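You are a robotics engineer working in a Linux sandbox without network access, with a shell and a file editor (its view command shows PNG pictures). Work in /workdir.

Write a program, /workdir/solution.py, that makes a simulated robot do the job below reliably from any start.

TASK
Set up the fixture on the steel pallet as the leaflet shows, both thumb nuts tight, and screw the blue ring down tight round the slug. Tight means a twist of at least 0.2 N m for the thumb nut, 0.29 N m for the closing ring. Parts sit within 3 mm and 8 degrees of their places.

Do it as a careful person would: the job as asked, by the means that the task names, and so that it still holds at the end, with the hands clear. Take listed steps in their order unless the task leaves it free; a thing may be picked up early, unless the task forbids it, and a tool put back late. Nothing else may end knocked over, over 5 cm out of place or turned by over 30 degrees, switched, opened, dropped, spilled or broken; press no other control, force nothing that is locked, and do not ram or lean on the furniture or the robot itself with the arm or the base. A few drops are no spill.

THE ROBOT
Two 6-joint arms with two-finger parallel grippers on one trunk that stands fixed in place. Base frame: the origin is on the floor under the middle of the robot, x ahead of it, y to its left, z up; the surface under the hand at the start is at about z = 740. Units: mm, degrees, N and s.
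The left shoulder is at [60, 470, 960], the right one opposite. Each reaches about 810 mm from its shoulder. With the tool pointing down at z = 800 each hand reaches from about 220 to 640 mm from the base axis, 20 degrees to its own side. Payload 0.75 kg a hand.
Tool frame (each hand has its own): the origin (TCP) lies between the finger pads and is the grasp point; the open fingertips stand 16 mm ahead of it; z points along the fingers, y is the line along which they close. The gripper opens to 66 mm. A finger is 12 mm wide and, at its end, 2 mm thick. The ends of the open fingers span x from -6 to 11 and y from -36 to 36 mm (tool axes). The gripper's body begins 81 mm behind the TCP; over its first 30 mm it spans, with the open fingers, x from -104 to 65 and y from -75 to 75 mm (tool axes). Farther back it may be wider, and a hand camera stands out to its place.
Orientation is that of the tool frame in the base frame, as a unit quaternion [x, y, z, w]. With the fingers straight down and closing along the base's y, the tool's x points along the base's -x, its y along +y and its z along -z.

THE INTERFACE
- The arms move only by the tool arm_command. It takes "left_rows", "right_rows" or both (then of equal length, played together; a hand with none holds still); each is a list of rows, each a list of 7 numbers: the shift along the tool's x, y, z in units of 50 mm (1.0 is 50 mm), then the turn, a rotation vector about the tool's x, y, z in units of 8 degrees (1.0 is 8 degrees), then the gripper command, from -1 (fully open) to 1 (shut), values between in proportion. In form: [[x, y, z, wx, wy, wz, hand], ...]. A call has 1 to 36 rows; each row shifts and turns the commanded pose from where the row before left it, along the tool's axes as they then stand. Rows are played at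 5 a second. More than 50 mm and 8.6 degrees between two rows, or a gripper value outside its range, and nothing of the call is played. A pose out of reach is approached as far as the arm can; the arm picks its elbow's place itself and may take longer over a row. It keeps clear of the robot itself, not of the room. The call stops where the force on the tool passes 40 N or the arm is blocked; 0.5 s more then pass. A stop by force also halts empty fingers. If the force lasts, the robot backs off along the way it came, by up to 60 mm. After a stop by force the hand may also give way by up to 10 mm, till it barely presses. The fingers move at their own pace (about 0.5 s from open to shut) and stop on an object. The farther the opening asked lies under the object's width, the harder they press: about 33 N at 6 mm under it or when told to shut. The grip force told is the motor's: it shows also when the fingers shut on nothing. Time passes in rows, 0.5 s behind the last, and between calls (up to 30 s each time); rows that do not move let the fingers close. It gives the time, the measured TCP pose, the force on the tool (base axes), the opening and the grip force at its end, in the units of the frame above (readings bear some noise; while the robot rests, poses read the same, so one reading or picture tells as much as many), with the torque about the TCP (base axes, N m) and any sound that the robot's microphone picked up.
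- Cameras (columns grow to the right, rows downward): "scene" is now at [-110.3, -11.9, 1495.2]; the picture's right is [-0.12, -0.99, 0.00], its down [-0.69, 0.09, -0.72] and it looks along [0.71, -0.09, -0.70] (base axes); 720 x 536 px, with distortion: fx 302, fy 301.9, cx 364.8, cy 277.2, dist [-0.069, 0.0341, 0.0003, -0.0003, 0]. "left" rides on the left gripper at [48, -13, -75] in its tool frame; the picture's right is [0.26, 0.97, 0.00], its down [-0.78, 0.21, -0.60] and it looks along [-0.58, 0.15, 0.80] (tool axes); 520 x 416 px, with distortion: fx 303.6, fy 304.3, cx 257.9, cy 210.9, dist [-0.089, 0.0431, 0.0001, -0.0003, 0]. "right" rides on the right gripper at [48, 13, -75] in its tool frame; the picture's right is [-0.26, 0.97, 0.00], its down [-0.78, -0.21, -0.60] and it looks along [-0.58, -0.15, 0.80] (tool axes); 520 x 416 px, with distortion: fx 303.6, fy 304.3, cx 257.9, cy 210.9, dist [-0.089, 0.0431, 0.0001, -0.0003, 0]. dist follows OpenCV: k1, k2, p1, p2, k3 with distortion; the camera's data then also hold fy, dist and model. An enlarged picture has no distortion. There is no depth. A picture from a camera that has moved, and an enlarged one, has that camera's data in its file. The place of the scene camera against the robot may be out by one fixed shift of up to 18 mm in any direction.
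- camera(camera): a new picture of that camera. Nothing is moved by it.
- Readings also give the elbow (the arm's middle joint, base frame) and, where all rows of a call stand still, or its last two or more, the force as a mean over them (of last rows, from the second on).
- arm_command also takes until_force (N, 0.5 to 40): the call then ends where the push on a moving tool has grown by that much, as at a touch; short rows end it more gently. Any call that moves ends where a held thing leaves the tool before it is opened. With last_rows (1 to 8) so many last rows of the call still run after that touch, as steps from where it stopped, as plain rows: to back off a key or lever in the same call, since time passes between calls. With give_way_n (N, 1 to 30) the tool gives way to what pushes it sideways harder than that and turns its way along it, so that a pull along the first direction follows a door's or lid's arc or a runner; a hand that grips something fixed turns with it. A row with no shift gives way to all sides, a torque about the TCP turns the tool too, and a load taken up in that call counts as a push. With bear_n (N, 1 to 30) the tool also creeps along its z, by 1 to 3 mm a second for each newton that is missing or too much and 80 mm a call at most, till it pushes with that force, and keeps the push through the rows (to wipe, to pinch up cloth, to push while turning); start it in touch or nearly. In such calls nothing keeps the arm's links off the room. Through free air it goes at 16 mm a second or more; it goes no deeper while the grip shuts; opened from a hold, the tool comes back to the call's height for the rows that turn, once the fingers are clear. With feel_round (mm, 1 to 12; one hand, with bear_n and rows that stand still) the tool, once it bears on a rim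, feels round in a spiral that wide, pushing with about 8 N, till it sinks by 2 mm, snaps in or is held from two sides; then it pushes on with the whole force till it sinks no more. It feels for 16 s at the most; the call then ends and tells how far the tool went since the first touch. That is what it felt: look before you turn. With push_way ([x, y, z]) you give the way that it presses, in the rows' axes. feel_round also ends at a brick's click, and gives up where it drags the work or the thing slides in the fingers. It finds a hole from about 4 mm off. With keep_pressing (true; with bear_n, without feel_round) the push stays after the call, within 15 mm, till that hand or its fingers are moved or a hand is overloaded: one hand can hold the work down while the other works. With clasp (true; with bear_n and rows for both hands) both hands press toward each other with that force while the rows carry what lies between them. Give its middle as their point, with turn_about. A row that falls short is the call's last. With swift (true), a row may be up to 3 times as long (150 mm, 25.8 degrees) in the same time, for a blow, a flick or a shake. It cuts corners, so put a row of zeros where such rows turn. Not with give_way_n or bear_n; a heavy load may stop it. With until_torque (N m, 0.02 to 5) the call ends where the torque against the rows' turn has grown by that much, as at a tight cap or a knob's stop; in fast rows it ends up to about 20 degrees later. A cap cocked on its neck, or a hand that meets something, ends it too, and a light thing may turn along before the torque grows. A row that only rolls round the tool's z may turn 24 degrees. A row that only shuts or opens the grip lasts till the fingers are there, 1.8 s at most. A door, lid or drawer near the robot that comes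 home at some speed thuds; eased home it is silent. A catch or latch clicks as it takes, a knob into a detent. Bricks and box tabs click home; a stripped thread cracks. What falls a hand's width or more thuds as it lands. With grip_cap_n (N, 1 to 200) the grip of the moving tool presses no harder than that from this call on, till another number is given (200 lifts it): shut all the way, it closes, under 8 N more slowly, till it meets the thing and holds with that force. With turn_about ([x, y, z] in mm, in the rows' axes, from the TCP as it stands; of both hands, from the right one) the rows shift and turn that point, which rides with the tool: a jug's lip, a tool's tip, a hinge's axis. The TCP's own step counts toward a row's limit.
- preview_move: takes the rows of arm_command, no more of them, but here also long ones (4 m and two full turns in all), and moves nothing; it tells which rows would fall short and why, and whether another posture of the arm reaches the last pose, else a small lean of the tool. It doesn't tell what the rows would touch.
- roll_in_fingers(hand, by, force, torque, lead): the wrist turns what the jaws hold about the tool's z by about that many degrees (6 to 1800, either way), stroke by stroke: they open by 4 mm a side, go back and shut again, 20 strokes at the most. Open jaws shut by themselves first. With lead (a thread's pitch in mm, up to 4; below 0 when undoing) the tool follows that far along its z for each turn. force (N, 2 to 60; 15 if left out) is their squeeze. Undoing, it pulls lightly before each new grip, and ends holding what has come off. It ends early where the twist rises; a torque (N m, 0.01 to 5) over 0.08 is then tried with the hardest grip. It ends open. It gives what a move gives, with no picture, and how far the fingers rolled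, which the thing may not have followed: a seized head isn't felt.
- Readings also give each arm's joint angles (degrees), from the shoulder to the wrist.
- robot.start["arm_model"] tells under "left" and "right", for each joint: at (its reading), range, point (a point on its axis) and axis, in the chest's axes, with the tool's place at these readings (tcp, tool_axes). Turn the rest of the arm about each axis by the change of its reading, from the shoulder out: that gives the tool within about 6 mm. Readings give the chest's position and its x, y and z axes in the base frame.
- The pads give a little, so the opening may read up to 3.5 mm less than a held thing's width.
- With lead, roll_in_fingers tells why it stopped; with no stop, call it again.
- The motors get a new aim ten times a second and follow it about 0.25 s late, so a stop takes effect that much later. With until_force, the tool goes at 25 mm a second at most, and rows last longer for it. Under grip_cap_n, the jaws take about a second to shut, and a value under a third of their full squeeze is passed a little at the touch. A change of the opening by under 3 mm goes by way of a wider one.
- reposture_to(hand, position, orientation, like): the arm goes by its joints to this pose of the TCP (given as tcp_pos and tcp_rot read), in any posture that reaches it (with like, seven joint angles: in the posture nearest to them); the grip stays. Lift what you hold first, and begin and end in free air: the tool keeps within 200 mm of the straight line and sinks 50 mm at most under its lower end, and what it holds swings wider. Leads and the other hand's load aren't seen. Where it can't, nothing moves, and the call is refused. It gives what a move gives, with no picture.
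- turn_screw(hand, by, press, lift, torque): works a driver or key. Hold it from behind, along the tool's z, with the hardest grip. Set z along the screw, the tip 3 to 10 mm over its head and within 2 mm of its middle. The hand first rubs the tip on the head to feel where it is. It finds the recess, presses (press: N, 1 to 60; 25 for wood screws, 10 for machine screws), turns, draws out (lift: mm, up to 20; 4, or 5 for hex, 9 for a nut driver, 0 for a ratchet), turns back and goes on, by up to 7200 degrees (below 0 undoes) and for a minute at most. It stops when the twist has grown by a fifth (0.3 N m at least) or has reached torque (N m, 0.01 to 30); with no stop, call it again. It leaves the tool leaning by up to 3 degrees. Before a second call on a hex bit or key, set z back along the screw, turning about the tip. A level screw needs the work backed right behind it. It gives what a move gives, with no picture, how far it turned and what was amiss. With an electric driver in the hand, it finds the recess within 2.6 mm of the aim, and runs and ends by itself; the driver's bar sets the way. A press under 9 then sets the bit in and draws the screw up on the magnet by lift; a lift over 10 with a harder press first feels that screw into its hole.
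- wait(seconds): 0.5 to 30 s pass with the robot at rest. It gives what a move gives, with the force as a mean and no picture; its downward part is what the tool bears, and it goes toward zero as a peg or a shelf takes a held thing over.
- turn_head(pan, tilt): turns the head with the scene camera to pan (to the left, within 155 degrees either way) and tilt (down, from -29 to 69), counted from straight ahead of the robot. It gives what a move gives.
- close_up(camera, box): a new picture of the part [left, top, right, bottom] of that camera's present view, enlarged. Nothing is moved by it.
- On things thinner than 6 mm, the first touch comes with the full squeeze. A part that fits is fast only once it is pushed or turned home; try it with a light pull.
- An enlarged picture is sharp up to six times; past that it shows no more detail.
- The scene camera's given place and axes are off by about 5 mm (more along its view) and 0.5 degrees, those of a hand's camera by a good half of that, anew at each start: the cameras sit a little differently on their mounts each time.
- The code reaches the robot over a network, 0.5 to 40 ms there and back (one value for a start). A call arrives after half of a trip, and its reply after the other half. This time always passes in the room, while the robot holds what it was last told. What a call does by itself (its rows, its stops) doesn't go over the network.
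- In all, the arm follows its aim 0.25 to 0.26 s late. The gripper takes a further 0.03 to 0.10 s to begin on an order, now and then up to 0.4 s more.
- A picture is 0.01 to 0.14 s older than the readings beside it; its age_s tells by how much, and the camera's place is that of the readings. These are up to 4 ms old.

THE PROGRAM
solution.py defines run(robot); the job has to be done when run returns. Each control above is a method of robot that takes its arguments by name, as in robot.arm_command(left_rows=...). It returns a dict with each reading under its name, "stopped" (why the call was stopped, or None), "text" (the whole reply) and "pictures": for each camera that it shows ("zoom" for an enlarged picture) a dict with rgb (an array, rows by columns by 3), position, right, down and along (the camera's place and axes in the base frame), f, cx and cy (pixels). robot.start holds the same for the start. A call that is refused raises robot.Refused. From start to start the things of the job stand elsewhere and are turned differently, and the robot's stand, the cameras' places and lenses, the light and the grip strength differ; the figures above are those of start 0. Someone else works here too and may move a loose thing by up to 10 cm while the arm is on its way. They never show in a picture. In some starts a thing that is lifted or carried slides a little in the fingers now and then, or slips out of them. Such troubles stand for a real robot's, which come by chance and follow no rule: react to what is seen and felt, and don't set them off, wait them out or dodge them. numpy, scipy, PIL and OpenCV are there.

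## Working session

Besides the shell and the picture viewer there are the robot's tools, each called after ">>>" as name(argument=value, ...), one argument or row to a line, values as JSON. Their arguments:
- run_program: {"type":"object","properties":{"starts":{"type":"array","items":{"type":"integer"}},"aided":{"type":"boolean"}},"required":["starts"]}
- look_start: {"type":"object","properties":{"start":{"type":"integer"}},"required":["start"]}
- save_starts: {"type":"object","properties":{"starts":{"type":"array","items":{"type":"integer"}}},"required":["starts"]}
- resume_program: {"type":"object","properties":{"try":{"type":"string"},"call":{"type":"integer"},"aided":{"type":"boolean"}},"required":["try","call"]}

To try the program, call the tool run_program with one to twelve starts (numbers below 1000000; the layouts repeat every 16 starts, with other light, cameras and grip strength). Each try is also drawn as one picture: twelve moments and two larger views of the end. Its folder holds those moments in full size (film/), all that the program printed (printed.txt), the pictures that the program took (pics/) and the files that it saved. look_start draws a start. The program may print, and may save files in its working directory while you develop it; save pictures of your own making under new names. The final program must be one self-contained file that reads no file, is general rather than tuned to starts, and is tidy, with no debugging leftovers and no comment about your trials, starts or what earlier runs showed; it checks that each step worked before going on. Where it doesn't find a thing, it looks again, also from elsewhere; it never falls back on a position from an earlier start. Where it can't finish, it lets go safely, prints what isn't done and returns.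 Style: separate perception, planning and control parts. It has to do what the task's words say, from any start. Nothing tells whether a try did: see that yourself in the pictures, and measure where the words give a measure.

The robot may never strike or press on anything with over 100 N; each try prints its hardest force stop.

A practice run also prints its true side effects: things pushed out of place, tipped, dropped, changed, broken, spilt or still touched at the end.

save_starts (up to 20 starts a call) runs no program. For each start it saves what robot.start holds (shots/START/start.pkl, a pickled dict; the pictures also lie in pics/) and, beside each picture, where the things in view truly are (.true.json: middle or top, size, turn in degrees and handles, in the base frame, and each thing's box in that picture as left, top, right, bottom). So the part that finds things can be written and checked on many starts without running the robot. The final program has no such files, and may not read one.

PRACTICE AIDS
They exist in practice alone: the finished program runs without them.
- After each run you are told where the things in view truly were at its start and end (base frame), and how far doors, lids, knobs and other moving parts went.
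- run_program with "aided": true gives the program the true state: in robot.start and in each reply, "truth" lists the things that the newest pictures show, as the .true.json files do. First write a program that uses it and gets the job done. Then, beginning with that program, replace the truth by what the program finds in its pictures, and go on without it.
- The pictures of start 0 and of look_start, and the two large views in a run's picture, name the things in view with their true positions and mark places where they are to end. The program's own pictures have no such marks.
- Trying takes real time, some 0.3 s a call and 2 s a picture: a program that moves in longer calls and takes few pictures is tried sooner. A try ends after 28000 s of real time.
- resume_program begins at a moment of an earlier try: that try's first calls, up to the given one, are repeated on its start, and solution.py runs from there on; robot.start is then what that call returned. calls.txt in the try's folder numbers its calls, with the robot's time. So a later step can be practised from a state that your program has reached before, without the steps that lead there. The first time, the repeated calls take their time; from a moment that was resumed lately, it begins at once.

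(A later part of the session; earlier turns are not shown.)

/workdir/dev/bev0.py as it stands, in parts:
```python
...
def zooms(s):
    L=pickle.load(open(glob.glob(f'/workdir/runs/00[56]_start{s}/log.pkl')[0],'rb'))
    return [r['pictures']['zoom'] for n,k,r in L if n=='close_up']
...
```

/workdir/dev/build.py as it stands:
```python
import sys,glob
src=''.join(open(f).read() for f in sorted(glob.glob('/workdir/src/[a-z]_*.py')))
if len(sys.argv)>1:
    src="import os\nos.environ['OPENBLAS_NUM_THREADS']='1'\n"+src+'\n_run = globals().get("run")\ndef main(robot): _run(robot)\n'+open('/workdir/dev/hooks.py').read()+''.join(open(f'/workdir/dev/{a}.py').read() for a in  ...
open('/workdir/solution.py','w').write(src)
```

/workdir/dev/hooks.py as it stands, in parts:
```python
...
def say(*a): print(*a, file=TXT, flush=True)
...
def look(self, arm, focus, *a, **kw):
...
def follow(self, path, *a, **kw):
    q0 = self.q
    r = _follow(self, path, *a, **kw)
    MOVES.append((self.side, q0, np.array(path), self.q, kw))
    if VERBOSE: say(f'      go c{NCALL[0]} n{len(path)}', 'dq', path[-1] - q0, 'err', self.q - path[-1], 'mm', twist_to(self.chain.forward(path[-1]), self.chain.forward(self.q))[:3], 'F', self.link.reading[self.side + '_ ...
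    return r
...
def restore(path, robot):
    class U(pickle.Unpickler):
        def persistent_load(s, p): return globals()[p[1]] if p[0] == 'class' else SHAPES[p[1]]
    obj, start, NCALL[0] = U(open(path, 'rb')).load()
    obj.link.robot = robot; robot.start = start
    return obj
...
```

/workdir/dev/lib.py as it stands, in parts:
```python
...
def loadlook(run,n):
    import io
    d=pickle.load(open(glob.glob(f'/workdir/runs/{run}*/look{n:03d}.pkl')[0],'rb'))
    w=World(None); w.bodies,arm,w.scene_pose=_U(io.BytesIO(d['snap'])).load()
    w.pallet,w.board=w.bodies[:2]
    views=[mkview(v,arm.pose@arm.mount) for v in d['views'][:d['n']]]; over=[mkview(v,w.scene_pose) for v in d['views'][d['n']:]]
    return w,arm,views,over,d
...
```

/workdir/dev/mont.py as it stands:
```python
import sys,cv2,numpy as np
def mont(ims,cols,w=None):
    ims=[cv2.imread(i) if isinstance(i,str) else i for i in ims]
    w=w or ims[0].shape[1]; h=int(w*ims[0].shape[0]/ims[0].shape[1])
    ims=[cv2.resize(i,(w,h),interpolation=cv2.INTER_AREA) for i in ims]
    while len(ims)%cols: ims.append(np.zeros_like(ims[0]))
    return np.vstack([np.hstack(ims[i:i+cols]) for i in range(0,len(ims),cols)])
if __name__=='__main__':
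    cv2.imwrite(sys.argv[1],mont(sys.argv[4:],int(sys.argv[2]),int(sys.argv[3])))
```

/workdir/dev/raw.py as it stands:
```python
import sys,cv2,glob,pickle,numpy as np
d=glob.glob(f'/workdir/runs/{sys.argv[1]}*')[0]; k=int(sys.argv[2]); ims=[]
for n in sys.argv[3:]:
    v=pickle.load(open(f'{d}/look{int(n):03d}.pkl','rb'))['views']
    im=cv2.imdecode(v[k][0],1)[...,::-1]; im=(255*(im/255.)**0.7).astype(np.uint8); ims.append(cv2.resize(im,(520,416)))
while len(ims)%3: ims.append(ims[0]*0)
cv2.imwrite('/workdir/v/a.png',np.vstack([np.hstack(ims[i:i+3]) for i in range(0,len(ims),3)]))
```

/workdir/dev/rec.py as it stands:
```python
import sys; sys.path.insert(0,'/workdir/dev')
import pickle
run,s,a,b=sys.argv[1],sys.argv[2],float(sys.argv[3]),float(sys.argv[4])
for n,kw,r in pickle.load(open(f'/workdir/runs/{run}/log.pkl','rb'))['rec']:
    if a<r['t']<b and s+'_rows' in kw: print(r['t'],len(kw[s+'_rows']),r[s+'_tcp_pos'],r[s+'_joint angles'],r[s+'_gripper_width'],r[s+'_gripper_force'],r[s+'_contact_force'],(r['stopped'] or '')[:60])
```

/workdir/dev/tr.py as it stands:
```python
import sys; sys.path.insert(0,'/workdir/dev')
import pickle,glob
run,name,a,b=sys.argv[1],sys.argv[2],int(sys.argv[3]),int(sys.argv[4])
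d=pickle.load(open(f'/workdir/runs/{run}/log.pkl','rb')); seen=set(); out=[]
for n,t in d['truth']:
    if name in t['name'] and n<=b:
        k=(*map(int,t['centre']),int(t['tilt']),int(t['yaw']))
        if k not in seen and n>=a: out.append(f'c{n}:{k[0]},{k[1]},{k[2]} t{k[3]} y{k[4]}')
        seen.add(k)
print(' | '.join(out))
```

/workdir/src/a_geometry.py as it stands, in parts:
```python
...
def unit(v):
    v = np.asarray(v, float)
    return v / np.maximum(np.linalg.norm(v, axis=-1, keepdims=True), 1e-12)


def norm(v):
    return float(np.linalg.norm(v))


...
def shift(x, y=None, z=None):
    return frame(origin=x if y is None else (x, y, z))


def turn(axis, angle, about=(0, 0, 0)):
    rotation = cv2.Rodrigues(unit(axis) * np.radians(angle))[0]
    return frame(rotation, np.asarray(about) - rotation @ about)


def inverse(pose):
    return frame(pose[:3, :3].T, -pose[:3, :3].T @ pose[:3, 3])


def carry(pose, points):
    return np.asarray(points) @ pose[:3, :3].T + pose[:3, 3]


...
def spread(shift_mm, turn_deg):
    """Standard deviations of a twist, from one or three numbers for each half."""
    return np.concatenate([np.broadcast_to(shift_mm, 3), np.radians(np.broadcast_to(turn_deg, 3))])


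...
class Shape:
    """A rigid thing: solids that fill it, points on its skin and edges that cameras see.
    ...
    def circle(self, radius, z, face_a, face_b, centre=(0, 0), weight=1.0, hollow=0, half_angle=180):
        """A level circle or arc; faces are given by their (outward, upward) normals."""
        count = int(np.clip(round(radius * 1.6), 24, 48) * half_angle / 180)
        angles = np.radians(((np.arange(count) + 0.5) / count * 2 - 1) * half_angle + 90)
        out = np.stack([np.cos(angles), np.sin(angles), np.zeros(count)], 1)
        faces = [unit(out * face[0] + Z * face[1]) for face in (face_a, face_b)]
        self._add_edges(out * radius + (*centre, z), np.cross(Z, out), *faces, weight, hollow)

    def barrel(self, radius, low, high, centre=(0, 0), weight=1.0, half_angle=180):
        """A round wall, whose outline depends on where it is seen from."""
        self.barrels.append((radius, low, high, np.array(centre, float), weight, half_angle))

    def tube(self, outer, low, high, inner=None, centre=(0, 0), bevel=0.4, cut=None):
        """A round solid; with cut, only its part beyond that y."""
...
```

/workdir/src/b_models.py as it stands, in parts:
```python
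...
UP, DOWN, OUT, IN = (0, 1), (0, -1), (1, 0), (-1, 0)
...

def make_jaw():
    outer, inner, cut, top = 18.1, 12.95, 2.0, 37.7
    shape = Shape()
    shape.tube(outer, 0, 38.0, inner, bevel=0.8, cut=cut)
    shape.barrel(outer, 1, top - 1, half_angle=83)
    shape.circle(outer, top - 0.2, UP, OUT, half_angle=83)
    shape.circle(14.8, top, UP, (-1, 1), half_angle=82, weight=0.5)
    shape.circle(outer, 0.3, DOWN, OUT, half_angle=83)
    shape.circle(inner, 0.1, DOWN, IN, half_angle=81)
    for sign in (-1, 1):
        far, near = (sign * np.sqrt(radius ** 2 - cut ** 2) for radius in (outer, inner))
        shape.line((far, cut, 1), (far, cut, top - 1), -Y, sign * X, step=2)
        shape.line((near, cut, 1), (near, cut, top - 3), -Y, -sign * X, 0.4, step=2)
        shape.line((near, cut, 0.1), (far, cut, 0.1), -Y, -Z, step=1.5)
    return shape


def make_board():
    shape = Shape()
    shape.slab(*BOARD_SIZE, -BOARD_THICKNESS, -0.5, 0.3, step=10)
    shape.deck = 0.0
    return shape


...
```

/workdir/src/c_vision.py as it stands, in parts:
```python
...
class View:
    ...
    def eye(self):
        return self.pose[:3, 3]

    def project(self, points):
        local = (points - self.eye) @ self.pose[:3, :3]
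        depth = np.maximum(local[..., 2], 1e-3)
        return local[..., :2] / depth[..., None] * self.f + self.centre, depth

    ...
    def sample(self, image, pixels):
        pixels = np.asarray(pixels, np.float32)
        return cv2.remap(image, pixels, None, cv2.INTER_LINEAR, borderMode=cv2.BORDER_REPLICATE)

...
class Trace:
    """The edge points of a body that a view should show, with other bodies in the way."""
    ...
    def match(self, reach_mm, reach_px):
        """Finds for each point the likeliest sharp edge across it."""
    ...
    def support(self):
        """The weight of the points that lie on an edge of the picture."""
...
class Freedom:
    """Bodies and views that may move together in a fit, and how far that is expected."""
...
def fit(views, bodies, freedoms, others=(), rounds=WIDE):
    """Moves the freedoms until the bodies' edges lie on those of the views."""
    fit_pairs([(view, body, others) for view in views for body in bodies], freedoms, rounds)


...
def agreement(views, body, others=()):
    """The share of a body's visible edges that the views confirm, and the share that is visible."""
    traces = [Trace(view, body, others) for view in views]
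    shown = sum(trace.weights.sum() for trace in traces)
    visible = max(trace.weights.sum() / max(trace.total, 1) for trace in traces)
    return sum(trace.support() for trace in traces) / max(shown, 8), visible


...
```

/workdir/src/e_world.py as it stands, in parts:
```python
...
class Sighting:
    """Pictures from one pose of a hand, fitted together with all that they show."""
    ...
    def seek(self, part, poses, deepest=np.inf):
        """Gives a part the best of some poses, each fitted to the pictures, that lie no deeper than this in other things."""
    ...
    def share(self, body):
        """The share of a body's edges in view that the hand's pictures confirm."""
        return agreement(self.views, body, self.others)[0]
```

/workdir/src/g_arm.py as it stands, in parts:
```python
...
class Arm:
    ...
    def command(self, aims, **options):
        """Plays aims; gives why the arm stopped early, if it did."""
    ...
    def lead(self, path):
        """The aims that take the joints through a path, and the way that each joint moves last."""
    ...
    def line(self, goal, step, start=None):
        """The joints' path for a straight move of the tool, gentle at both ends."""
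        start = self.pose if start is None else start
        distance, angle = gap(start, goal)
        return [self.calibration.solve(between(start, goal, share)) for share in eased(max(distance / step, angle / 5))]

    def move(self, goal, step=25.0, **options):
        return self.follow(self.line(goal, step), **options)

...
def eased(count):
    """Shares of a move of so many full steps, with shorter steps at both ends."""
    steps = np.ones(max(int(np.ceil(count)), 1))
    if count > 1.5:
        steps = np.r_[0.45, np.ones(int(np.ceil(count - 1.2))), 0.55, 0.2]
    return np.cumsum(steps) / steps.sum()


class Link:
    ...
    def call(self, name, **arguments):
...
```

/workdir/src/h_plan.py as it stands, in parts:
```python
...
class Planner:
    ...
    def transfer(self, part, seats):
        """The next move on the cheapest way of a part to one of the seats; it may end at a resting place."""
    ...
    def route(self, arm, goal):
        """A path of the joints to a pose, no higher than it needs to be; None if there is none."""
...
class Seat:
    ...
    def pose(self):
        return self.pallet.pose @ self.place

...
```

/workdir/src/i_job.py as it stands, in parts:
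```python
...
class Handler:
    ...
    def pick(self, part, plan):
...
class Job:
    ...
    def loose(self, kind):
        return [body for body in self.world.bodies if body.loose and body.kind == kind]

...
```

```bash
cd /workdir; python3 dev/rec.py 021_start8 right 546 578; python3 dev/tr.py 021_start8 thumb 370 400;  python3 dev/tr.py 021_start8 pallet 370 400; sed -n '375,392p' runs/021_start8/calls.txt | cut -c1-120
```

```text
548.4 20 [451.8, -43.3, 832.2] [47.8, 58.7, 0.0, 37.6, -1.1, 85.5, -157.9] 35.6 0.0 [-4.2, -3.8, -1.7] 
551.0 3 [452.4, -39.9, 838.1] [47.8, 58.8, 0.0, 36.3, -0.5, 86.0, -157.7] 35.6 0.0 [-4.3, -5.1, 0.1] 
552.2 3 [452.5, -41.0, 831.3] [47.8, 58.7, 0.0, 37.8, -0.8, 84.6, -157.7] 35.6 0.1 [-2.0, -1.6, -1.3] 
553.3 3 [450.0, -42.3, 824.6] [47.8, 59.1, 0.0, 38.3, -0.5, 84.5, -157.5] 35.6 0.1 [2.4, 1.2, 0.8] 
554.5 3 [450.6, -43.2, 824.9] [47.8, 59.1, 0.0, 38.2, -0.8, 84.6, -157.5] 35.6 0.1 [-3.1, -3.2, -0.6] 
555.4 1 [450.2, -42.7, 824.8] [47.9, 58.9, 0.0, 38.7, -0.7, 84.1, -157.5] 24.5 24.1 [5.4, 6.5, 5.0] 
559.5 18 [451.4, -43.2, 823.3] [47.7, 58.9, 0.0, 39.0, -0.8, 83.8, 147.2] 24.4 23.5 [5.1, 5.2, 12.0] 
560.5 1 [451.0, -43.0, 822.2] [47.7, 59.1, 0.0, 38.9, -0.6, 83.8, 147.5] 35.4 0.1 [-3.5, -3.0, 3.4] 
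565.0 20 [450.6, -42.6, 823.2] [47.7, 58.8, 0.0, 39.2, -0.5, 83.5, -158.1] 35.8 0.2 [-4.9, -5.1, -1.3] 
566.2 3 [449.1, -42.8, 821.9] [48.0, 58.6, 0.0, 39.8, -1.1, 83.3, -157.9] 35.4 0.3 [3.6, 3.9, 1.0] 
567.3 3 [448.3, -43.6, 823.6] [48.1, 58.3, 0.0, 40.1, -1.2, 83.4, -158.0] 35.6 0.8 [3.5, 5.0, -0.2] 
568.5 3 [449.5, -42.8, 831.7] [48.2, 57.3, 0.0, 40.5, -1.6, 83.2, -158.1] 35.5 0.4 [-2.4, -2.3, -1.2] 
569.7 3 [450.4, -42.4, 831.2] [48.2, 57.3, 0.0, 40.6, -1.7, 82.9, -158.1] 35.5 0.8 [-4.4, -3.8, -1.0] 
570.6 1 [446.8, -39.2, 831.3] [48.6, 57.3, 0.0, 40.6, -1.4, 82.8, -158.1] 24.6 23.5 [0.3, 3.2, -0.2] 
573.0 18 [446.6, -31.9, 831.0] [49.0, 57.7, 0.0, 39.9, -1.2, 82.0, -109.2] 24.5 24.1 [-1.5, -1.2, 0.3] stopped in row 5 (right hand): the torque grew by the amount
573.9 1 [445.8, -32.4, 831.0] [49.0, 57.7, 0.0, 39.8, -1.2, 82.3, -109.2] 35.6 0.0 [-5.1, -5.7, -1.3] 
576.1 8 [446.9, -33.4, 831.4] [48.9, 57.6, 0.0, 39.9, -1.4, 82.3, -156.9] 35.6 0.8 [3.8, 3.0, 0.1] 
c370:450,-38,817 t0 y30 | c371:450,-38,816 t0 y89 | c371:449,-163,814 t0 y-30 | c372:449,-162,814 t0 y-30 | c381:450,-39,816 t0 y91 | c382:450,-39,815 t0 y149 | c384:453,-32,815 t0 y-60 | c384:454,-156,814 t0 y-30 | c385:453,-32,815 t0 y-59 | c386:453,-32,815 t0 y-58 | c389:453,-32,815 t0 y-49 | c390:453,-32,815 t0 y-98 | c390:453,-156,814 t0 y-30 | c392:453,-32,815 t0 y-95 | c400:453,-32,815 t0 y-97
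c371:449,-100,792 t0 y-90 | c381:450,-101,792 t0 y-90 | c382:449,-101,792 t0 y-90 | c384:453,-94,792 t0 y-90
375 548.4 s close_up
376 548.5 s close_up
377 551.0 s arm_command
378 552.2 s arm_command
379 553.3 s arm_command
380 554.5 s arm_command
381 555.4 s arm_command
382 559.5 s arm_command
383 560.5 s arm_command
384 565.0 s arm_command
385 566.2 s arm_command
386 567.3 s arm_command
387 568.5 s arm_command
388 569.7 s arm_command
389 570.6 s arm_command
390 573.0 s arm_command
391 573.9 s arm_command
392 576.1 s arm_command
```

```bash
cd /workdir; cat dev/e11.py; cat dev/sub.py; sed -n '96,100p' runs/021_start6/calls.txt; cat > dev/e12.py <<'E'

def main(robot):
    job = restore('/workdir/runs/021_start6/ck_chuck_98.pkl', robot)
    h = job.handler; part = job.loose('chuck')[0]; seats = job.groups[2]
    plan = h.planner.transfer(part, seats); arm = plan.arm
    h.pick(part, plan)
    def show(tag): say(tag, f't{robot.t:.1f}', 'aim', arm.aim[:3], 'q', arm.q[:3], 'z', arm.pose[2, 3].round(1), 'F', arm.force)
    show('held')
    goal = shift(seats[0].hover * Z) @ plan.end @ inverse(arm.hold)
    path = h.planner.route(arm, goal); say(np.array(path))
    q0 = arm.q.copy()
    aims = arm.lead(path)[0]
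    for a in aims[:5]:
        s = arm.command([a]); show(f'row {s}')
    for k in range(4):
        job.link.call('wait', seconds=1); show('wait')
    for k in range(2):
        arm.follow(arm.line(shift(-50 * Z) @ arm.pose, 25)); show('down')
        s = arm.command(arm.lead(arm.line(shift(50 * Z) @ arm.pose, 25))[0]); show(f'up {s}')
        for k in range(3):
            job.link.call('wait', seconds=0.5); show('wait')
E
python3 dev/build.py e12
```

```text
def main(robot):
    link = Link(robot); arm = link.arms[1]
    home = np.array([0, 50, 50, 0, 60, 0.])
    arm.follow(list(arm.q + np.outer(eased(14), home - arm.q)))
    for twist, roll in ((0, 0), (17, 143)):
      for lift, bend in ((72, 20), (75, 15), (77, 15), (79, 15), (80, 15), (77, 20), (79, 20), (80, 25), (79, 30), (74, 12), (74, 9)):
        h = home + (0, 0, 0, twist, 0, roll); goal = np.array([0, lift, bend, twist, 70, roll])
        arm.follow(list(arm.q + np.outer(eased(8 + 12 * (abs(arm.q[5] - roll) > 20)), h - arm.q)))
        e0 = arm.q - h
        s = arm.follow(list(arm.q + np.outer(eased(8), goal - arm.q)))
        say(lift, bend, s, 'err', arm.q - goal, arm.force, 'home err', e0)
        robot.wait(seconds=1.5); link.call('wait', seconds=0.5); say('        later', arm.q - goal, arm.force)
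def sub(p,a,b,n=1):
    p='/workdir/'+p; s=open(p).read(); assert s.count(a)>=1,(p,a); open(p,'w').write(s.replace(a,b) if n==0 else s.replace(a,b,n))
def cut(p,a,b,new):
    "replace from start of a up to start of b (None: end)"
    p='/workdir/'+p; s=open(p).read(); i=s.index(a); j=len(s) if b is None else s.index(b,i+1); open(p,'w').write(s[:i]+new+s[j:])
96 121.3 s close_up
97 121.3 s close_up
98 121.3 s close_up
99 125.8 s arm_command
100 125.8 s close_up
```

>>> resume_program(
  try="021_start6",
  call=98,
  aided=true,
)

```text
start 6: the program ran to its end; ended at 154 s after 27 calls; force stops 1, the hardest at 56 N; side effects: fx body is still touched; picture: runs/022_start6/film.png
truly, at the start (base frame, mm): dowel pin middle [286.0, 112.0, 778.0], turned 42.0 degrees; dowel pin middle [304.0, 58.0, 778.0], turned 28.0 degrees; riser plate middle [395.0, 135.0, 765.0], turned -90.0 degrees; chuck body middle [550.0, 54.0, 776.0], turned 78.0 degrees; soft jaw middle [400.0, -185.0, 777.0], turned -90.0 degrees; soft jaw middle [400.0, -260.0, 777.0], turned -90.0 degrees; slim aluminium slug middle [577.0, -174.0, 769.0], turned -46.0 degrees; thumb nut middle [304.0, -135.0, 766.0], turned 148.0 degrees; thumb nut middle [337.0, -307.0, 766.0], turned -104.0 degrees; closing ring middle [576.0, -75.0, 767.0], turned 103.0 degrees; steel pallet middle [400.0, -50.0, 792.0], turned -90.0 degrees; fixture kit board middle [410.0, -50.0, 759.0], turned -90.0 degrees; fixture leaflet middle [745.0, -114.0, 873.0], turned -89.0 degrees
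truly, at the end (base frame, mm): dowel pin middle [400.0, -88.0, 784.0], turned 73.0 degrees; dowel pin middle [400.0, -12.0, 784.0], turned 57.0 degrees; riser plate middle [399.0, -50.0, 787.0], turned -90.0 degrees; chuck body middle [527.0, 75.0, 800.0], turned 81.0 degrees; soft jaw middle [400.0, -185.0, 777.0], turned -90.0 degrees; soft jaw middle [400.0, -260.0, 777.0], turned -90.0 degrees; slim aluminium slug middle [577.0, -174.0, 769.0], turned -46.0 degrees; thumb nut middle [304.0, -135.0, 766.0], turned 148.0 degrees; thumb nut middle [337.0, -307.0, 766.0], turned -104.0 degrees; closing ring middle [576.0, -75.0, 767.0], turned 103.0 degrees; fixture kit board middle [410.0, -50.0, 759.0], turned -90.0 degrees; steel pallet middle [400.0, -50.0, 792.0], turned -90.0 degrees; knurled collet nut middle [556.0, 330.0, 752.0], turned 90.0 degrees; knurled collet nut middle [490.0, 330.0, 752.0], turned 90.0 degrees; knurled collet nut middle [622.0, 330.0, 752.0], turned 90.0 degrees; fixture leaflet middle [745.0, -114.0, 873.0], turned -89.0 degrees
real 84 cpu 2
```

```bash
cd /workdir; cat $(ls -d runs/022*)/log.txt | cut -c1-220
```

```text
   look1 c101 t125 l d [-0.9  0.  -1.2  0.2  0.  -0. ] q0.84 chuck0.85 0.2s
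   look2 c104 t128 l d [-0.2 -0.  -0.2  0.  -0.  -0. ] q0.83 chuck0.85 0.2s
held t131.2 aim [-39.48  72.03  32.59] q [-39.46  72.12  32.55] z 790.4 F [ 0.8 -1.6  0.2]
[[-39.46  71.05  32.19  -1.44  58.71   1.14]
 [-39.46  69.04  30.69  -1.38  62.22   1.03]
 [-39.46  67.6   28.08  -1.33  66.27   0.91]
 [-39.46  67.1   26.08  -1.3   68.76   0.84]
 [-39.46  66.99  25.23  -1.29  69.73   0.81]
 [-40.91  66.58  26.01  -0.41  69.54  -1.76]
 [-44.11  65.69  27.76   1.56  69.13  -7.49]
 [-47.32  64.79  29.51   3.52  68.72 -13.22]
 [-50.52  63.89  31.26   5.48  68.31 -18.94]
 [-53.73  62.99  33.     7.44  67.9  -24.67]
 [-56.93  62.09  34.75   9.4   67.49 -30.4 ]
 [-58.69  61.6   35.71  10.48  67.26 -33.54]
 [-59.34  61.42  36.06  10.88  67.18 -34.69]
 [-59.34  61.73  36.83  10.97  66.12 -34.91]]
row None t132.4 aim [-39.46  69.75  32.01] q [-39.47  72.2   31.57] z 793.3 F [-2.3  1.5 -5.8]
row None t133.2 aim [-39.46  67.74  30.51] q [-39.49  71.54  30.77] z 802.4 F [ 2.4 -2.5 -8.2]
row None t133.9 aim [-39.46  66.29  27.9 ] q [-39.48  71.63  29.06] z 808.4 F [  9.4  -8.1 -10.2]
   CALL 110 arm_command {} | t: 135.0 / left joints allow a turn about the tool's z of: [170.0, -170.0] / stops so far: 1 / stopped in row 1 (left hand): the arm was blocked; the commanded pose is now the measured one
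row stopped in row 1 (left hand): the arm was blocked; the commanded pose is now the measured one t135.0 aim [-39.38  71.64  27.18] q [-39.38  71.64  27.18] z 817.4 F [-2.2  1.8 -1.3]
row None t136.0 aim [-39.46  65.68  25.05] q [-39.52  71.57  26.96] z 818.9 F [ 16.9 -12.3  -9.6]
   CALL 112 wait {'seconds': 1} | t: 136.6 / stops so far: 2 / stopped (left hand): the arm was blocked; the commanded pose is now the measured one
wait t136.6 aim [-39.46  65.68  25.05] q [-39.51  71.54  26.86] z 819.8 F [-0.6  0.3 -1.9]
   CALL 113 wait {'seconds': 1} | t: 138.1 / stops so far: 2
wait t138.1 aim [-39.46  65.68  25.05] q [-39.52  71.54  26.95] z 819.3 F [ 2.6 -1.5 -2.2]
   CALL 114 wait {'seconds': 1} | t: 139.7 / stops so far: 2
wait t139.7 aim [-39.46  65.68  25.05] q [-39.54  71.52  27.06] z 819.0 F [ 2.6 -1.9 -1.7]
   CALL 115 wait {'seconds': 1} | t: 141.2 / stops so far: 2
wait t141.2 aim [-39.46  65.68  25.05] q [-39.56  71.54  27.08] z 818.6 F [ 1.8 -0.7 -1.6]
   CALL 116 arm_command {} | t: 142.6 / left joints allow a turn about the tool's z of: [170.0, -170.0] / stops so far: 3, the hardest at 56 N / stopped in row 5 (left hand): the force on the tool passed its limit at 56 
down t142.6 aim [-39.72  72.92  30.33] q [-39.72  72.92  30.33] z 786.6 F [-4.1  2.5  4.1]
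up None t144.0 aim [-39.72  68.22  27.17] q [-39.65  71.93  25.14] z 821.8 F [-0.9  0.7 -5.6]
   CALL 118 wait {'seconds': 0.5} | t: 145.0 / stops so far: 3, the hardest at 56 N
wait t145.0 aim [-39.72  68.22  27.17] q [-39.61  71.85  25.14] z 822.7 F [ 1.8 -2.1 -5.5]
   CALL 119 wait {'seconds': 0.5} | t: 146.0 / stops so far: 3, the hardest at 56 N
wait t146.0 aim [-39.72  68.22  27.17] q [-39.6   71.83  25.06] z 823.4 F [ 2.8 -1.8 -4.3]
   CALL 120 wait {'seconds': 0.5} | t: 147.0 / stops so far: 3, the hardest at 56 N
wait t147.0 aim [-39.72  68.22  27.17] q [-39.57  71.79  25.04] z 823.9 F [ 2.5 -1.5 -5.5]
down t149.2 aim [-39.56  74.89  26.05] q [-39.54  74.89  25.96] z 786.9 F [-8.4  5.9  9.2]
up None t150.5 aim [-39.54  70.58  22.09] q [-39.46  73.63  24.14] z 808.2 F [-1.7  0.6 -6.4]
   CALL 123 wait {'seconds': 0.5} | t: 151.5 / stops so far: 3, the hardest at 56 N
wait t151.5 aim [-39.54  70.58  22.09] q [-39.46  73.58  24.03] z 809.3 F [-0.9 -1.2 -6. ]
   CALL 124 wait {'seconds': 0.5} | t: 152.5 / stops so far: 3, the hardest at 56 N
wait t152.5 aim [-39.54  70.58  22.09] q [-39.46  73.56  23.96] z 810.0 F [ 0.7  0.2 -5.9]
   CALL 125 wait {'seconds': 0.5} | t: 153.6 / stops so far: 3, the hardest at 56 N
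wait t153.6 aim [-39.54  70.58  22.09] q [-39.45  73.49  23.95] z 810.7 F [ 0.2 -0.6 -5.5]
```

```bash
cd /workdir; cat > dev/e12.py <<'E'

def main(robot):
    job = restore('/workdir/runs/021_start6/ck_chuck_98.pkl', robot)
    h = job.handler; part = job.loose('chuck')[0]; seats = job.groups[2]
    plan = h.planner.transfer(part, seats); arm = plan.arm
    h.pick(part, plan)
    say(arm.chain.lengths)
    inward = unit((arm.chain.shoulder - arm.pose[:3, 3]) * (1, 1, 0))
    s = arm.move(shift(inward * 50 + 3 * Z) @ arm.pose, 5); say('slide', s, arm.q, arm.pose[:3, 3])
    s = arm.move(shift(40 * Z) @ arm.pose, 10); say('lift', s, arm.q, arm.pose[:3, 3])
    home = arm.q.copy(); home[0] = -25
    s = arm.follow(list(arm.q + np.outer(eased(5), home - arm.q)))
    for lean in (15, 0, 40):
        for lift, bend in ((50, 60), (58, 52), (62, 45), (60, 30), (65, 40), (65, 28), (68, 36), (70, 30), (70, 20), (73, 22)):
            goal = np.array([-25, lift, bend, 0, 180 - lean - lift - bend, home[5]])
            if arm.calibration.pose(goal)[2, 3] < 805: continue
            s = arm.follow(list(arm.q + np.outer(eased(6), goal - arm.q)))
            q0 = arm.q.copy(); aim = arm.aim.copy()
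            s2 = arm.command([aim - np.eye(6)[1] * 1.7, aim - np.eye(6)[1] * 3.5]); q1 = arm.q.copy()
            job.link.call('wait', seconds=0.5)
            r = norm((arm.pose[:3, 3] - arm.chain.shoulder)[:2])
            say(lean, q0[1:3], f'r{r:.0f} z{arm.pose[2,3]:.0f} moved {q1[1] - q0[1]:.2f} {arm.q[1] - q0[1]:.2f}', s, s2, arm.force)
            arm.command([arm.q])
            if arm.q[1] - q0[1] > -0.6:
                arm.follow([arm.q + np.array([0, 0, k, 0, -2 * k, 0]) for k in (1, 2, 3)])
E
python3 dev/build.py e12
```

```text
(no output)
```

>>> resume_program(
  try="021_start6",
  call=98,
  aided=true,
)

```text
start 6: the program ran to its end; ended at 314 s after 136 calls; force stops 0; side effects: fx body is still touched; picture: runs/023_start6/film.png
truly, at the start (base frame, mm): dowel pin middle [286.0, 112.0, 778.0], turned 42.0 degrees; dowel pin middle [304.0, 58.0, 778.0], turned 28.0 degrees; riser plate middle [395.0, 135.0, 765.0], turned -90.0 degrees; chuck body middle [550.0, 54.0, 776.0], turned 78.0 degrees; soft jaw middle [400.0, -185.0, 777.0], turned -90.0 degrees; soft jaw middle [400.0, -260.0, 777.0], turned -90.0 degrees; slim aluminium slug middle [577.0, -174.0, 769.0], turned -46.0 degrees; thumb nut middle [304.0, -135.0, 766.0], turned 148.0 degrees; thumb nut middle [337.0, -307.0, 766.0], turned -104.0 degrees; closing ring middle [576.0, -75.0, 767.0], turned 103.0 degrees; steel pallet middle [400.0, -50.0, 792.0], turned -90.0 degrees; fixture kit board middle [410.0, -50.0, 759.0], turned -90.0 degrees; fixture leaflet middle [745.0, -114.0, 873.0], turned -89.0 degrees
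truly, at the end (base frame, mm): dowel pin middle [400.0, -88.0, 784.0], turned 73.0 degrees; dowel pin middle [400.0, -12.0, 784.0], turned 57.0 degrees; riser plate middle [399.0, -50.0, 787.0], turned -90.0 degrees; chuck body middle [724.0, 157.0, 858.0], turned 78.0 degrees; soft jaw middle [400.0, -185.0, 777.0], turned -90.0 degrees; soft jaw middle [400.0, -260.0, 777.0], turned -90.0 degrees; slim aluminium slug middle [577.0, -174.0, 769.0], turned -46.0 degrees; thumb nut middle [304.0, -135.0, 766.0], turned 148.0 degrees; thumb nut middle [337.0, -307.0, 766.0], turned -104.0 degrees; closing ring middle [576.0, -75.0, 767.0], turned 103.0 degrees; knurled collet nut middle [688.0, 330.0, 752.0], turned 90.0 degrees; knurled collet nut middle [754.0, 330.0, 752.0], turned 90.0 degrees; knurled collet nut middle [622.0, 330.0, 752.0], turned 90.0 degrees; blue banded twist drill middle [701.0, 399.0, 781.0], turned -90.0 degrees; knurled collet nut middle [556.0, 330.0, 752.0], turned 90.0 degrees; green banded chamfer mill middle [653.0, 399.0, 781.0], turned -90.0 degrees
real 130 cpu 2
```

```bash
cd /workdir; cat $(ls -d runs/023*)/log.txt | grep -v CALL | cut -c1-220
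```

```text
   look1 c101 t125 l d [-0.9  0.1 -1.2  0.2  0.  -0. ] q0.83 chuck0.85 0.3s
   look2 c104 t128 l d [-0.2 -0.   0.   0.  -0.  -0. ] q0.84 chuck0.86 0.2s
(305.83266666594, 299.9722820528591, 199.8168411320729)
slide None [-39.23  59.56  57.28  -2.52  45.     3.19] [500.22  86.53 792.26]
lift None [-39.16  56.2   56.67  -2.12  49.92   2.49] [497.85  89.88 825.17]
15 [49.72 60.24] r558 z886 moved -1.99 -2.15 None None [ 3.1 -1.1 -5.9]
15 [57.93 52.43] r584 z847 moved -1.82 -1.88 None None [ 2.9 -2.1 -4.8]
15 [62.1  45.12] r600 z844 moved -1.95 -1.99 None None [ 3.4 -2.7 -5.5]
15 [60.71 30.92] r605 z939 moved -2.45 -2.54 None None [ 2.6 -1.1 -5. ]
15 [64.79 39.1 ] r613 z847 moved -1.76 -1.79 None None [ 3.9 -2.5 -4.2]
15 [64.81 28.22] r618 z903 moved -1.69 -1.78 None None [ 4.1 -1.9 -4.1]
15 [68.23 35.14] r621 z835 moved -2.09 -2.16 None None [11.  -5.  -3.8]
15 [69.93 30.22] r627 z845 moved -2.06 -2.29 None None [13.2 -5.5 -3.3]
15 [69.78 20.42] r630 z894 moved -1.53 -1.54 None None [-1.   0.6 -5.6]
15 [73.44 21.95] r634 z837 moved -0.14 -0.21 None None [12.9 -6.4 -5.3]
0 [70.44 36.74] r585 z783 moved -0.49 -0.57 stopped in row 5 (left hand): the arm was blocked; the commanded pose is now the measured one None [ 0.6  0.3 -6.7]
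0 [58.84 52.62] r534 z831 moved -2.20 -2.24 None None [ 6.  -2.8 -4. ]
0 [62.18 44.37] r552 z836 moved -1.84 -1.88 None None [ 5.  -2.6 -4.2]
0 [60.01 30.32] r556 z936 moved -2.28 -2.35 None None [ 9.3 -4.4 -1.5]
0 [65.06 39.95] r560 z830 moved -1.77 -1.81 None None [ 0.2  1.2 -5.4]
0 [65.22 27.33] r568 z895 moved -1.75 -2.02 None None [ 8.3 -3.7 -3.7]
0 [70.15 29.76] r577 z834 moved -1.89 -2.12 None None [11.  -5.8 -4.7]
0 [69.7  20.53] r579 z887 moved -2.09 -2.12 None None [ 5.9 -2.5 -4.3]
0 [73.64 21.24] r584 z841 moved -1.67 -1.71 None None [ 0.4 -0.9 -5.7]
40 [50.19 59.97] r633 z930 moved -2.33 -2.36 None None [ 7.2 -3.4 -4.8]
40 [57.72 52.25] r659 z898 moved -2.07 -2.11 None None [ 6.3 -2.2 -4.4]
40 [61.82 44.93] r675 z891 moved -1.65 -1.82 None None [ 5.7 -3.3 -5.8]
40 [60.63 31.04] r679 z953 moved -0.22 -0.29 None None [11.5 -5.4 -5.9]
40 [64.87 39.25] r685 z871 moved -0.10 -0.13 None None [11.7 -5.1 -7.5]
40 [65.38 28.25] r692 z921 moved -0.04 -0.09 None None [15.2 -8.  -5.8]
40 [67.96 36.27] r691 z856 moved -0.01 -0.07 None None [11.4 -4.2 -8.1]
40 [69.76 29.98] r699 z867 moved -0.10 -0.16 None None [20.  -8.8 -6.1]
40 [70.76 20.45] r702 z905 moved 0.11 0.09 None None [10.9 -5.1 -8. ]
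40 [72.36 22.27] r706 z877 moved -0.11 -0.13 None None [15.7 -6.8 -7.1]
```

```bash
cd /workdir
cat > dev/t25.py <<'E'
from lib import *
import re
# profile of edge strength for circles on the jaw, over radius and height
def prof(run,n,flip=False):
    w,arm,views,over,d=loadlook(run,n); s=Sighting(w,arm,views,over)
    p=arm.load or min([b for b in w.bodies if b.kind=='jaw'],key=lambda b:norm(b.middle-d['focus']))
    if flip: s.seek(p,[p.pose@turn(Y,180,19*Z)]); p.pose
    v=views[-1]; g=np.hypot(cv2.Scharr(v.tone,cv2.CV_32F,1,0),cv2.Scharr(v.tone,cv2.CV_32F,0,1)).mean(2)/32
    a=np.radians(np.linspace(25,155,60))
    def m(r,z): 
        px=v.project(carry(p.pose,np.c_[r*np.cos(a),r*np.sin(a),z+0*a]))[0]; return v.sample(g,px[None]).mean()*1000
    eye=carry(inverse(p.pose),v.eye); print(run,n,'eye',eye,f'{s.share(p):.2f}')
    return m
for run,n in (('021_start15',48),('021_start15',49),('021_start5',52),('021_start13',52)):
    try: m=prof(run,n)
    except Exception as e: print(e); continue
    print(' top r',' '.join(f'{r:.1f}:{m(r,38):.0f}' for r in np.arange(13.5,18.8,.3)))
    print(' bore z',' '.join(f'{z:.1f}:{m(12.95,z):.0f}' for z in np.arange(32,38.1,.4)))
for n in (59,61):
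    w,arm,views,over,d=loadlook('021_start15',n)
    m=prof('021_start15',n)
    print(' end r',' '.join(f'{r:.1f}:{m(r,38):.0f}' for r in np.arange(12,18.8,.3)))
E
cd dev; grep -n "jaw" ../runs/021_start5/log.txt | grep look | head -4 | cut -c1-120; python3 t25.py
```

```text
13:   look6 c50 t63 l d [ 0.3  0.1 -0.5  0.1 -0.1 -0. ] q0.68 jaw0.70 pin0.68 0.4s
14:   look7 c53 t66 l d [-0.1  0.7 -0.   0.   0.  -0. ] q0.72 jaw0.75 pin0.81 0.3s
146:   look46 c395 t557 r d [-1.4  0.5  1.4 -0.1  0.2  0.1] q0.84 jaw0.94![ 2  0 -1]t0/0 0.5s
147:   look47 c398 t560 r d [-0.3  0.2 -0.3 -0.  -0.   0. ] q0.86 jaw0.94![ 2  0 -1]t0/0 0.2s
021_start15 48 eye [-10.24  -8.45 156.99] 0.89
 top r 13.5:18 13.8:11 14.1:21 14.4:95 14.7:89 15.0:17 15.3:8 15.6:6 15.9:6 16.2:6 16.5:7 16.8:10 17.1:38 17.4:61 17.7:83 18.0:258 18.3:143 18.6:18
 bore z 32.0:7 32.4:8 32.8:9 33.2:11 33.6:13 34.0:16 34.4:21 34.8:29 35.2:42 35.6:64 36.0:93 36.4:126 36.8:158 37.2:180 37.6:186 38.0:178
021_start15 49 eye [-12.04 -17.36 129.7 ] 0.91
 top r 13.5:8 13.8:7 14.1:8 14.4:34 14.7:57 15.0:17 15.3:7 15.6:6 15.9:6 16.2:6 16.5:7 16.8:8 17.1:16 17.4:42 17.7:64 18.0:193 18.3:75 18.6:8
 bore z 32.0:6 32.4:6 32.8:6 33.2:6 33.6:6 34.0:6 34.4:7 34.8:8 35.2:12 35.6:18 36.0:33 36.4:66 36.8:106 37.2:122 37.6:103 38.0:75
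021_start5 52 eye [-13.74  46.31 120.64] 0.70
 top r 13.5:52 13.8:30 14.1:51 14.4:119 14.7:20 15.0:9 15.3:8 15.6:8 15.9:8 16.2:8 16.5:9 16.8:22 17.1:32 17.4:12 17.7:14 18.0:57 18.3:78 18.6:27
 bore z 32.0:29 32.4:34 32.8:42 33.2:50 33.6:59 34.0:74 34.4:86 34.8:75 35.2:53 35.6:54 36.0:76 36.4:79 36.8:63 37.2:48 37.6:44 38.0:45
021_start13 52 eye [-12.8   48.12 144.67] 0.66
 top r 13.5:97 13.8:51 14.1:41 14.4:87 14.7:36 15.0:12 15.3:8 15.6:8 15.9:8 16.2:9 16.5:12 16.8:28 17.1:47 17.4:17 17.7:31 18.0:106 18.3:110 18.6:28
 bore z 32.0:52 32.4:61 32.8:71 33.2:79 33.6:78 34.0:69 34.4:64 34.8:71 35.2:92 35.6:113 36.0:118 36.4:102 36.8:74 37.2:50 37.6:37 38.0:30
021_start15 59 eye [ 12.41 -24.73 129.5 ] 0.79
 end r 12.0:7 12.3:7 12.6:8 12.9:29 13.2:106 13.5:46 13.8:8 14.1:6 14.4:6 14.7:6 15.0:6 15.3:7 15.6:7 15.9:9 16.2:11 16.5:13 16.8:14 17.1:30 17.4:76 17.7:107 18.0:131 18.3:63 18.6:47
021_start15 61 eye [ 13.17 -22.59 125.88] 0.75
 end r 12.0:7 12.3:7 12.6:8 12.9:47 13.2:127 13.5:40 13.8:5 14.1:4 14.4:4 14.7:4 15.0:4 15.3:4 15.6:4 15.9:5 16.2:5 16.5:5 16.8:7 17.1:23 17.4:36 17.7:163 18.0:203 18.3:25 18.6:8
```

```bash
cd /workdir; python3 - <<'E'
import sys; sys.path.insert(0,'dev')
from sub import *
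cut('src/b_models.py','def make_jaw','def make_board','''def make_jaw():
    outer, inner, cut, top = 18.1, 13.0, 2.0, 38.0
    shape = Shape()
    shape.tube(outer, 0, top, inner, bevel=0.8, cut=cut)
    shape.barrel(outer, 1, top - 1, half_angle=83)
    for end, face, sign, bore in ((top, UP, 1, 14.55), (0.0, DOWN, -1, inner)):
        shape.circle(outer, end - sign * 0.7, OUT, (1, sign), half_angle=83)
        shape.circle(outer - 0.75, end, face, (1, sign), half_angle=83, weight=0.3)
        shape.circle(bore, end, face, (-1, max(sign, 0)), half_angle=81)
    shape.circle(inner, top - 1.5, IN, (-1, 1), half_angle=81, weight=0.7)
    for sign in (-1, 1):
        far, near = (sign * np.sqrt(radius ** 2 - cut ** 2) for radius in (outer, inner))
        shape.line((far, cut, 1), (far, cut, top - 1), -Y, sign * X, step=2)
        shape.line((near, cut, 1), (near, cut, top - 2), -Y, -sign * X, 0.4, step=2)
        shape.line((near, cut, 0), (far - 0.7 * sign, cut, 0), -Y, -Z, step=1.5)
        shape.line((near + 1.5 * sign, cut, top), (far - 0.7 * sign, cut, top), -Y, Z, step=1.5)
    return shape


''')
E
cat > dev/t26.py <<'E'
from lib import *
import re
kind=sys.argv[1]
def merit(s,p):
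    views=s.views+s.overhead
    return sum(Trace(v,p,s.others).support() for v in views),agreement(views,p,s.others)[0]
for run in sorted(glob.glob('/workdir/runs/019*')+glob.glob('/workdir/runs/021*')):
    name=run.split('/')[-1]; cur=None; out=[]
    for l in open(run+'/log.txt'):
        if l.startswith('PLAN'): cur=l.split()[1]; k=0; out.append('|') if cur==kind else 0
        if l.startswith(('SCREW','SETBACK')): cur=None
        m=re.match(r'\s+look(\d+)',l)
        if m and cur==kind:
            n=int(m[1]); w,arm,views,over,d=loadlook(name+'/..'+'/'+name,n) if 0 else loadlook(name+'/',n) if 0 else loadlook(name[:-1]+'['+name[-1]+']/../'+name,n)
            s=Sighting(w,arm,views,over)
            c=[b for b in w.bodies if b.kind==kind]
            if not c: continue
            p=arm.load or min(c,key=lambda b:norm(b.middle-d['focus']))
            start=p.pose; a=merit(s,p); res=[]
            for zc in ([19] if kind=='jaw' else [11,8.5]):
                p.pose=start@turn(Y,180,zc*Z)
                fit(s.views+s.overhead,[p],[Freedom([p],p.middle,spread(2.5,3))],s.others); res.append(merit(s,p))
            b=max(res,key=lambda r:r[0]*r[1])
            out.append(f"{n}{'h' if arm.load else ''}:{a[1]:.2f}/{b[0]*b[1]/max(a[0]*a[1],1e-6):.2f}")
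    print(name,' '.join(out),flush=True)
E
cd dev; sed -i "s#loadlook(name+'/..'.*#loadlook(name,n)#" t26.py; sed -i "s#glob.glob(f'/workdir/runs/{run}\*/look{n:03d}.pkl')\[0\]#sorted(glob.glob(f'/workdir/runs/{run}*/look{n:03d}.pkl'),key=len)[0]#" lib.py; (python3 t26.py jaw > /tmp/j.txt 2>&1 &  python3 t26.py nut > /tmp/n.txt 2>&1; wait); cat /tmp/j.txt /tmp/n.txt
```

```text
019_start1 | 45:0.85/0.99 46:0.90/0.76 47h:0.78/0.75 48h:0.82/0.79 49:0.64/0.88 | 50:0.75/0.59 51:0.47/0.79 | 52:0.85/0.67 53:0.88/0.68 54h:0.86/0.64 55h:0.86/0.70 56:0.39/1.08
019_start10 | 45:0.93/0.85 46:0.91/0.79 47h:0.84/0.78 48h:0.88/0.80 49:0.84/0.89 | 50:0.86/0.74 51:0.87/0.67 52h:0.87/0.72 53h:0.86/0.66 54:0.88/0.52
019_start14 | 49:0.84/0.84 50:0.87/0.77 51h:0.87/0.70 | 52:0.72/0.96 53:0.72/0.86 54h:0.77/0.59 55h:0.75/0.63 56:0.72/0.72 | 57:0.91/0.72 58:0.89/0.72 59h:0.86/0.65 | 60:0.88/0.76 61:0.89/0.72 62h:0.84/0.72 63h:0.86/0.75 64:0.40/1.11
019_start2 
021_start13 | 49:0.85/0.78 50:0.89/0.71 51h:0.89/0.67 | 52:0.68/0.95 53:0.76/0.89 54h:0.75/0.74 55h:0.78/0.69 56:0.69/0.78 | 57:0.90/0.72 58:0.90/0.72 59h:0.88/0.65 | 60:0.87/0.74 61:0.88/0.69 62h:0.82/0.72 63h:0.82/0.76 64:0.78/0.67
021_start15 | 48:0.88/0.93 49:0.89/0.78 | 50:0.86/0.99 51:0.90/0.75 52h:0.86/0.80 53h:0.82/0.82 54:0.72/0.92 | 55:0.76/1.05 56:0.77/0.88 57h:0.73/1.22 | 58:0.36/0.98 59:0.72/1.30 60h:0.70/1.34 61h:0.69/1.29 62:0.45/0.94
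021_start2 
021_start4 
021_start5 | 46:0.92/0.73 47:0.92/0.68 48h:0.91/0.63 | 49:0.64/0.96 50:0.68/0.89 51h:0.79/0.72 52h:0.77/0.71 53:0.70/0.83 | 54:0.81/0.75 55:0.85/0.66 56h:0.77/0.76 57h:0.79/0.67 58:0.29/1.87
021_start6 | 48:0.89/0.76 49:0.91/0.75 50h:0.86/0.72 51h:0.86/0.71 52h:0.85/0.71 53:0.75/0.71 | 54:0.87/0.80 55:0.91/0.73 56h:0.82/0.70 57h:0.82/0.74 58:0.41/1.22
021_start7 | 46:0.90/0.73 47:0.90/0.72 48h:0.86/0.73 49h:0.85/0.75 50:0.75/0.70 | 51:0.85/0.77 52:0.86/0.71 53h:0.82/0.74 54h:0.82/0.68 55:0.43/1.01
021_start8 | 53:0.93/0.74 54:0.89/0.71 55h:0.75/0.71 56h:0.73/0.71 57:0.63/0.83 | 58:0.90/0.73 59:0.89/0.72 60h:0.77/0.73 61h:0.74/0.74 62:0.43/1.05
019_start1 | 21:0.73/0.53 22:0.79/0.55 23h:0.84/0.57 24h:0.84/0.54 25:0.68/0.63 | 33:0.69/0.79 34:0.84/0.80 35h:0.83/0.68 36h:0.83/0.75 37:0.73/0.63
019_start10 | 21:0.69/0.75 22:0.81/0.55 23h:0.87/0.56 24h:0.87/0.53 25:0.74/0.52 | 33:0.84/0.43 34:0.87/0.40 35h:0.88/0.43 36h:0.88/0.42 37:0.78/0.39
019_start14 | 22:0.71/0.46 23:0.84/0.46 24h:0.85/0.46 25h:0.84/0.47 26:0.75/0.45 | 34:0.77/0.45 35:0.83/0.46 36h:0.81/0.58 | 37:0.76/0.44 38:0.79/0.48 39h:0.81/0.43 40h:0.81/0.47 41:0.79/0.37
019_start2 | 22:0.62/1.18 23:0.76/0.68 24h:0.83/0.60 25h:0.84/0.57 26:0.71/0.57 | 34:0.14/0.98 | 35:0.77/0.55 | 36:0.78/0.54
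021_start13 | 22:0.84/0.39 23:0.89/0.45 24h:0.86/0.42 25h:0.87/0.40 26:0.78/0.37 | 34:0.80/0.43 35:0.87/0.42 36h:0.78/0.47 | 37:0.64/0.71 38:0.82/0.59 39h:0.85/0.54 40h:0.83/0.52 41:0.69/0.60
021_start15 | 23:0.70/0.43 24:0.82/0.52 25h:0.85/0.49 26h:0.85/0.47 27:0.67/0.58 | 36:0.77/0.44 37:0.87/0.43 38h:0.82/0.43 39h:0.83/0.46 40:0.80/0.37
021_start2 | 21:0.69/0.68 22:0.84/0.60 23h:0.86/0.56 24h:0.87/0.55 25:0.70/0.57 | 33:0.76/0.47 34:0.88/0.49 | 35:0.64/1.61 36:0.62/1.73 37h:0.66/1.47 38h:0.65/1.39 39:0.41/1.19
021_start4 
021_start5 | 22:0.81/0.46 23:0.87/0.45 24h:0.87/0.41 25h:0.87/0.42 26:0.33/2.02 | 34:0.66/0.82 35:0.73/0.80 36h:0.83/0.48 37h:0.83/0.36 38:0.71/0.49
021_start6 | 24:0.73/0.56 25:0.82/0.52 26h:0.86/0.61 27h:0.87/0.58 28:0.71/0.65 | 36:0.69/0.54 37:0.84/0.49 38h:0.89/0.52 39h:0.90/0.52 40:0.78/0.51
021_start7 | 22:0.80/0.48 23:0.85/0.53 24h:0.89/0.48 25h:0.88/0.51 26:0.75/0.50 | 34:0.79/0.35 35:0.86/0.48 36h:0.87/0.54 37h:0.90/0.55 38:0.81/0.50
021_start8 | 27:0.71/0.65 28:0.84/0.50 29h:0.84/0.56 30h:0.86/0.56 31:0.72/0.58 | 39:0.80/0.47 40:0.87/0.46 41h:0.91/0.49 42h:0.90/0.49 43:0.79/0.54
```

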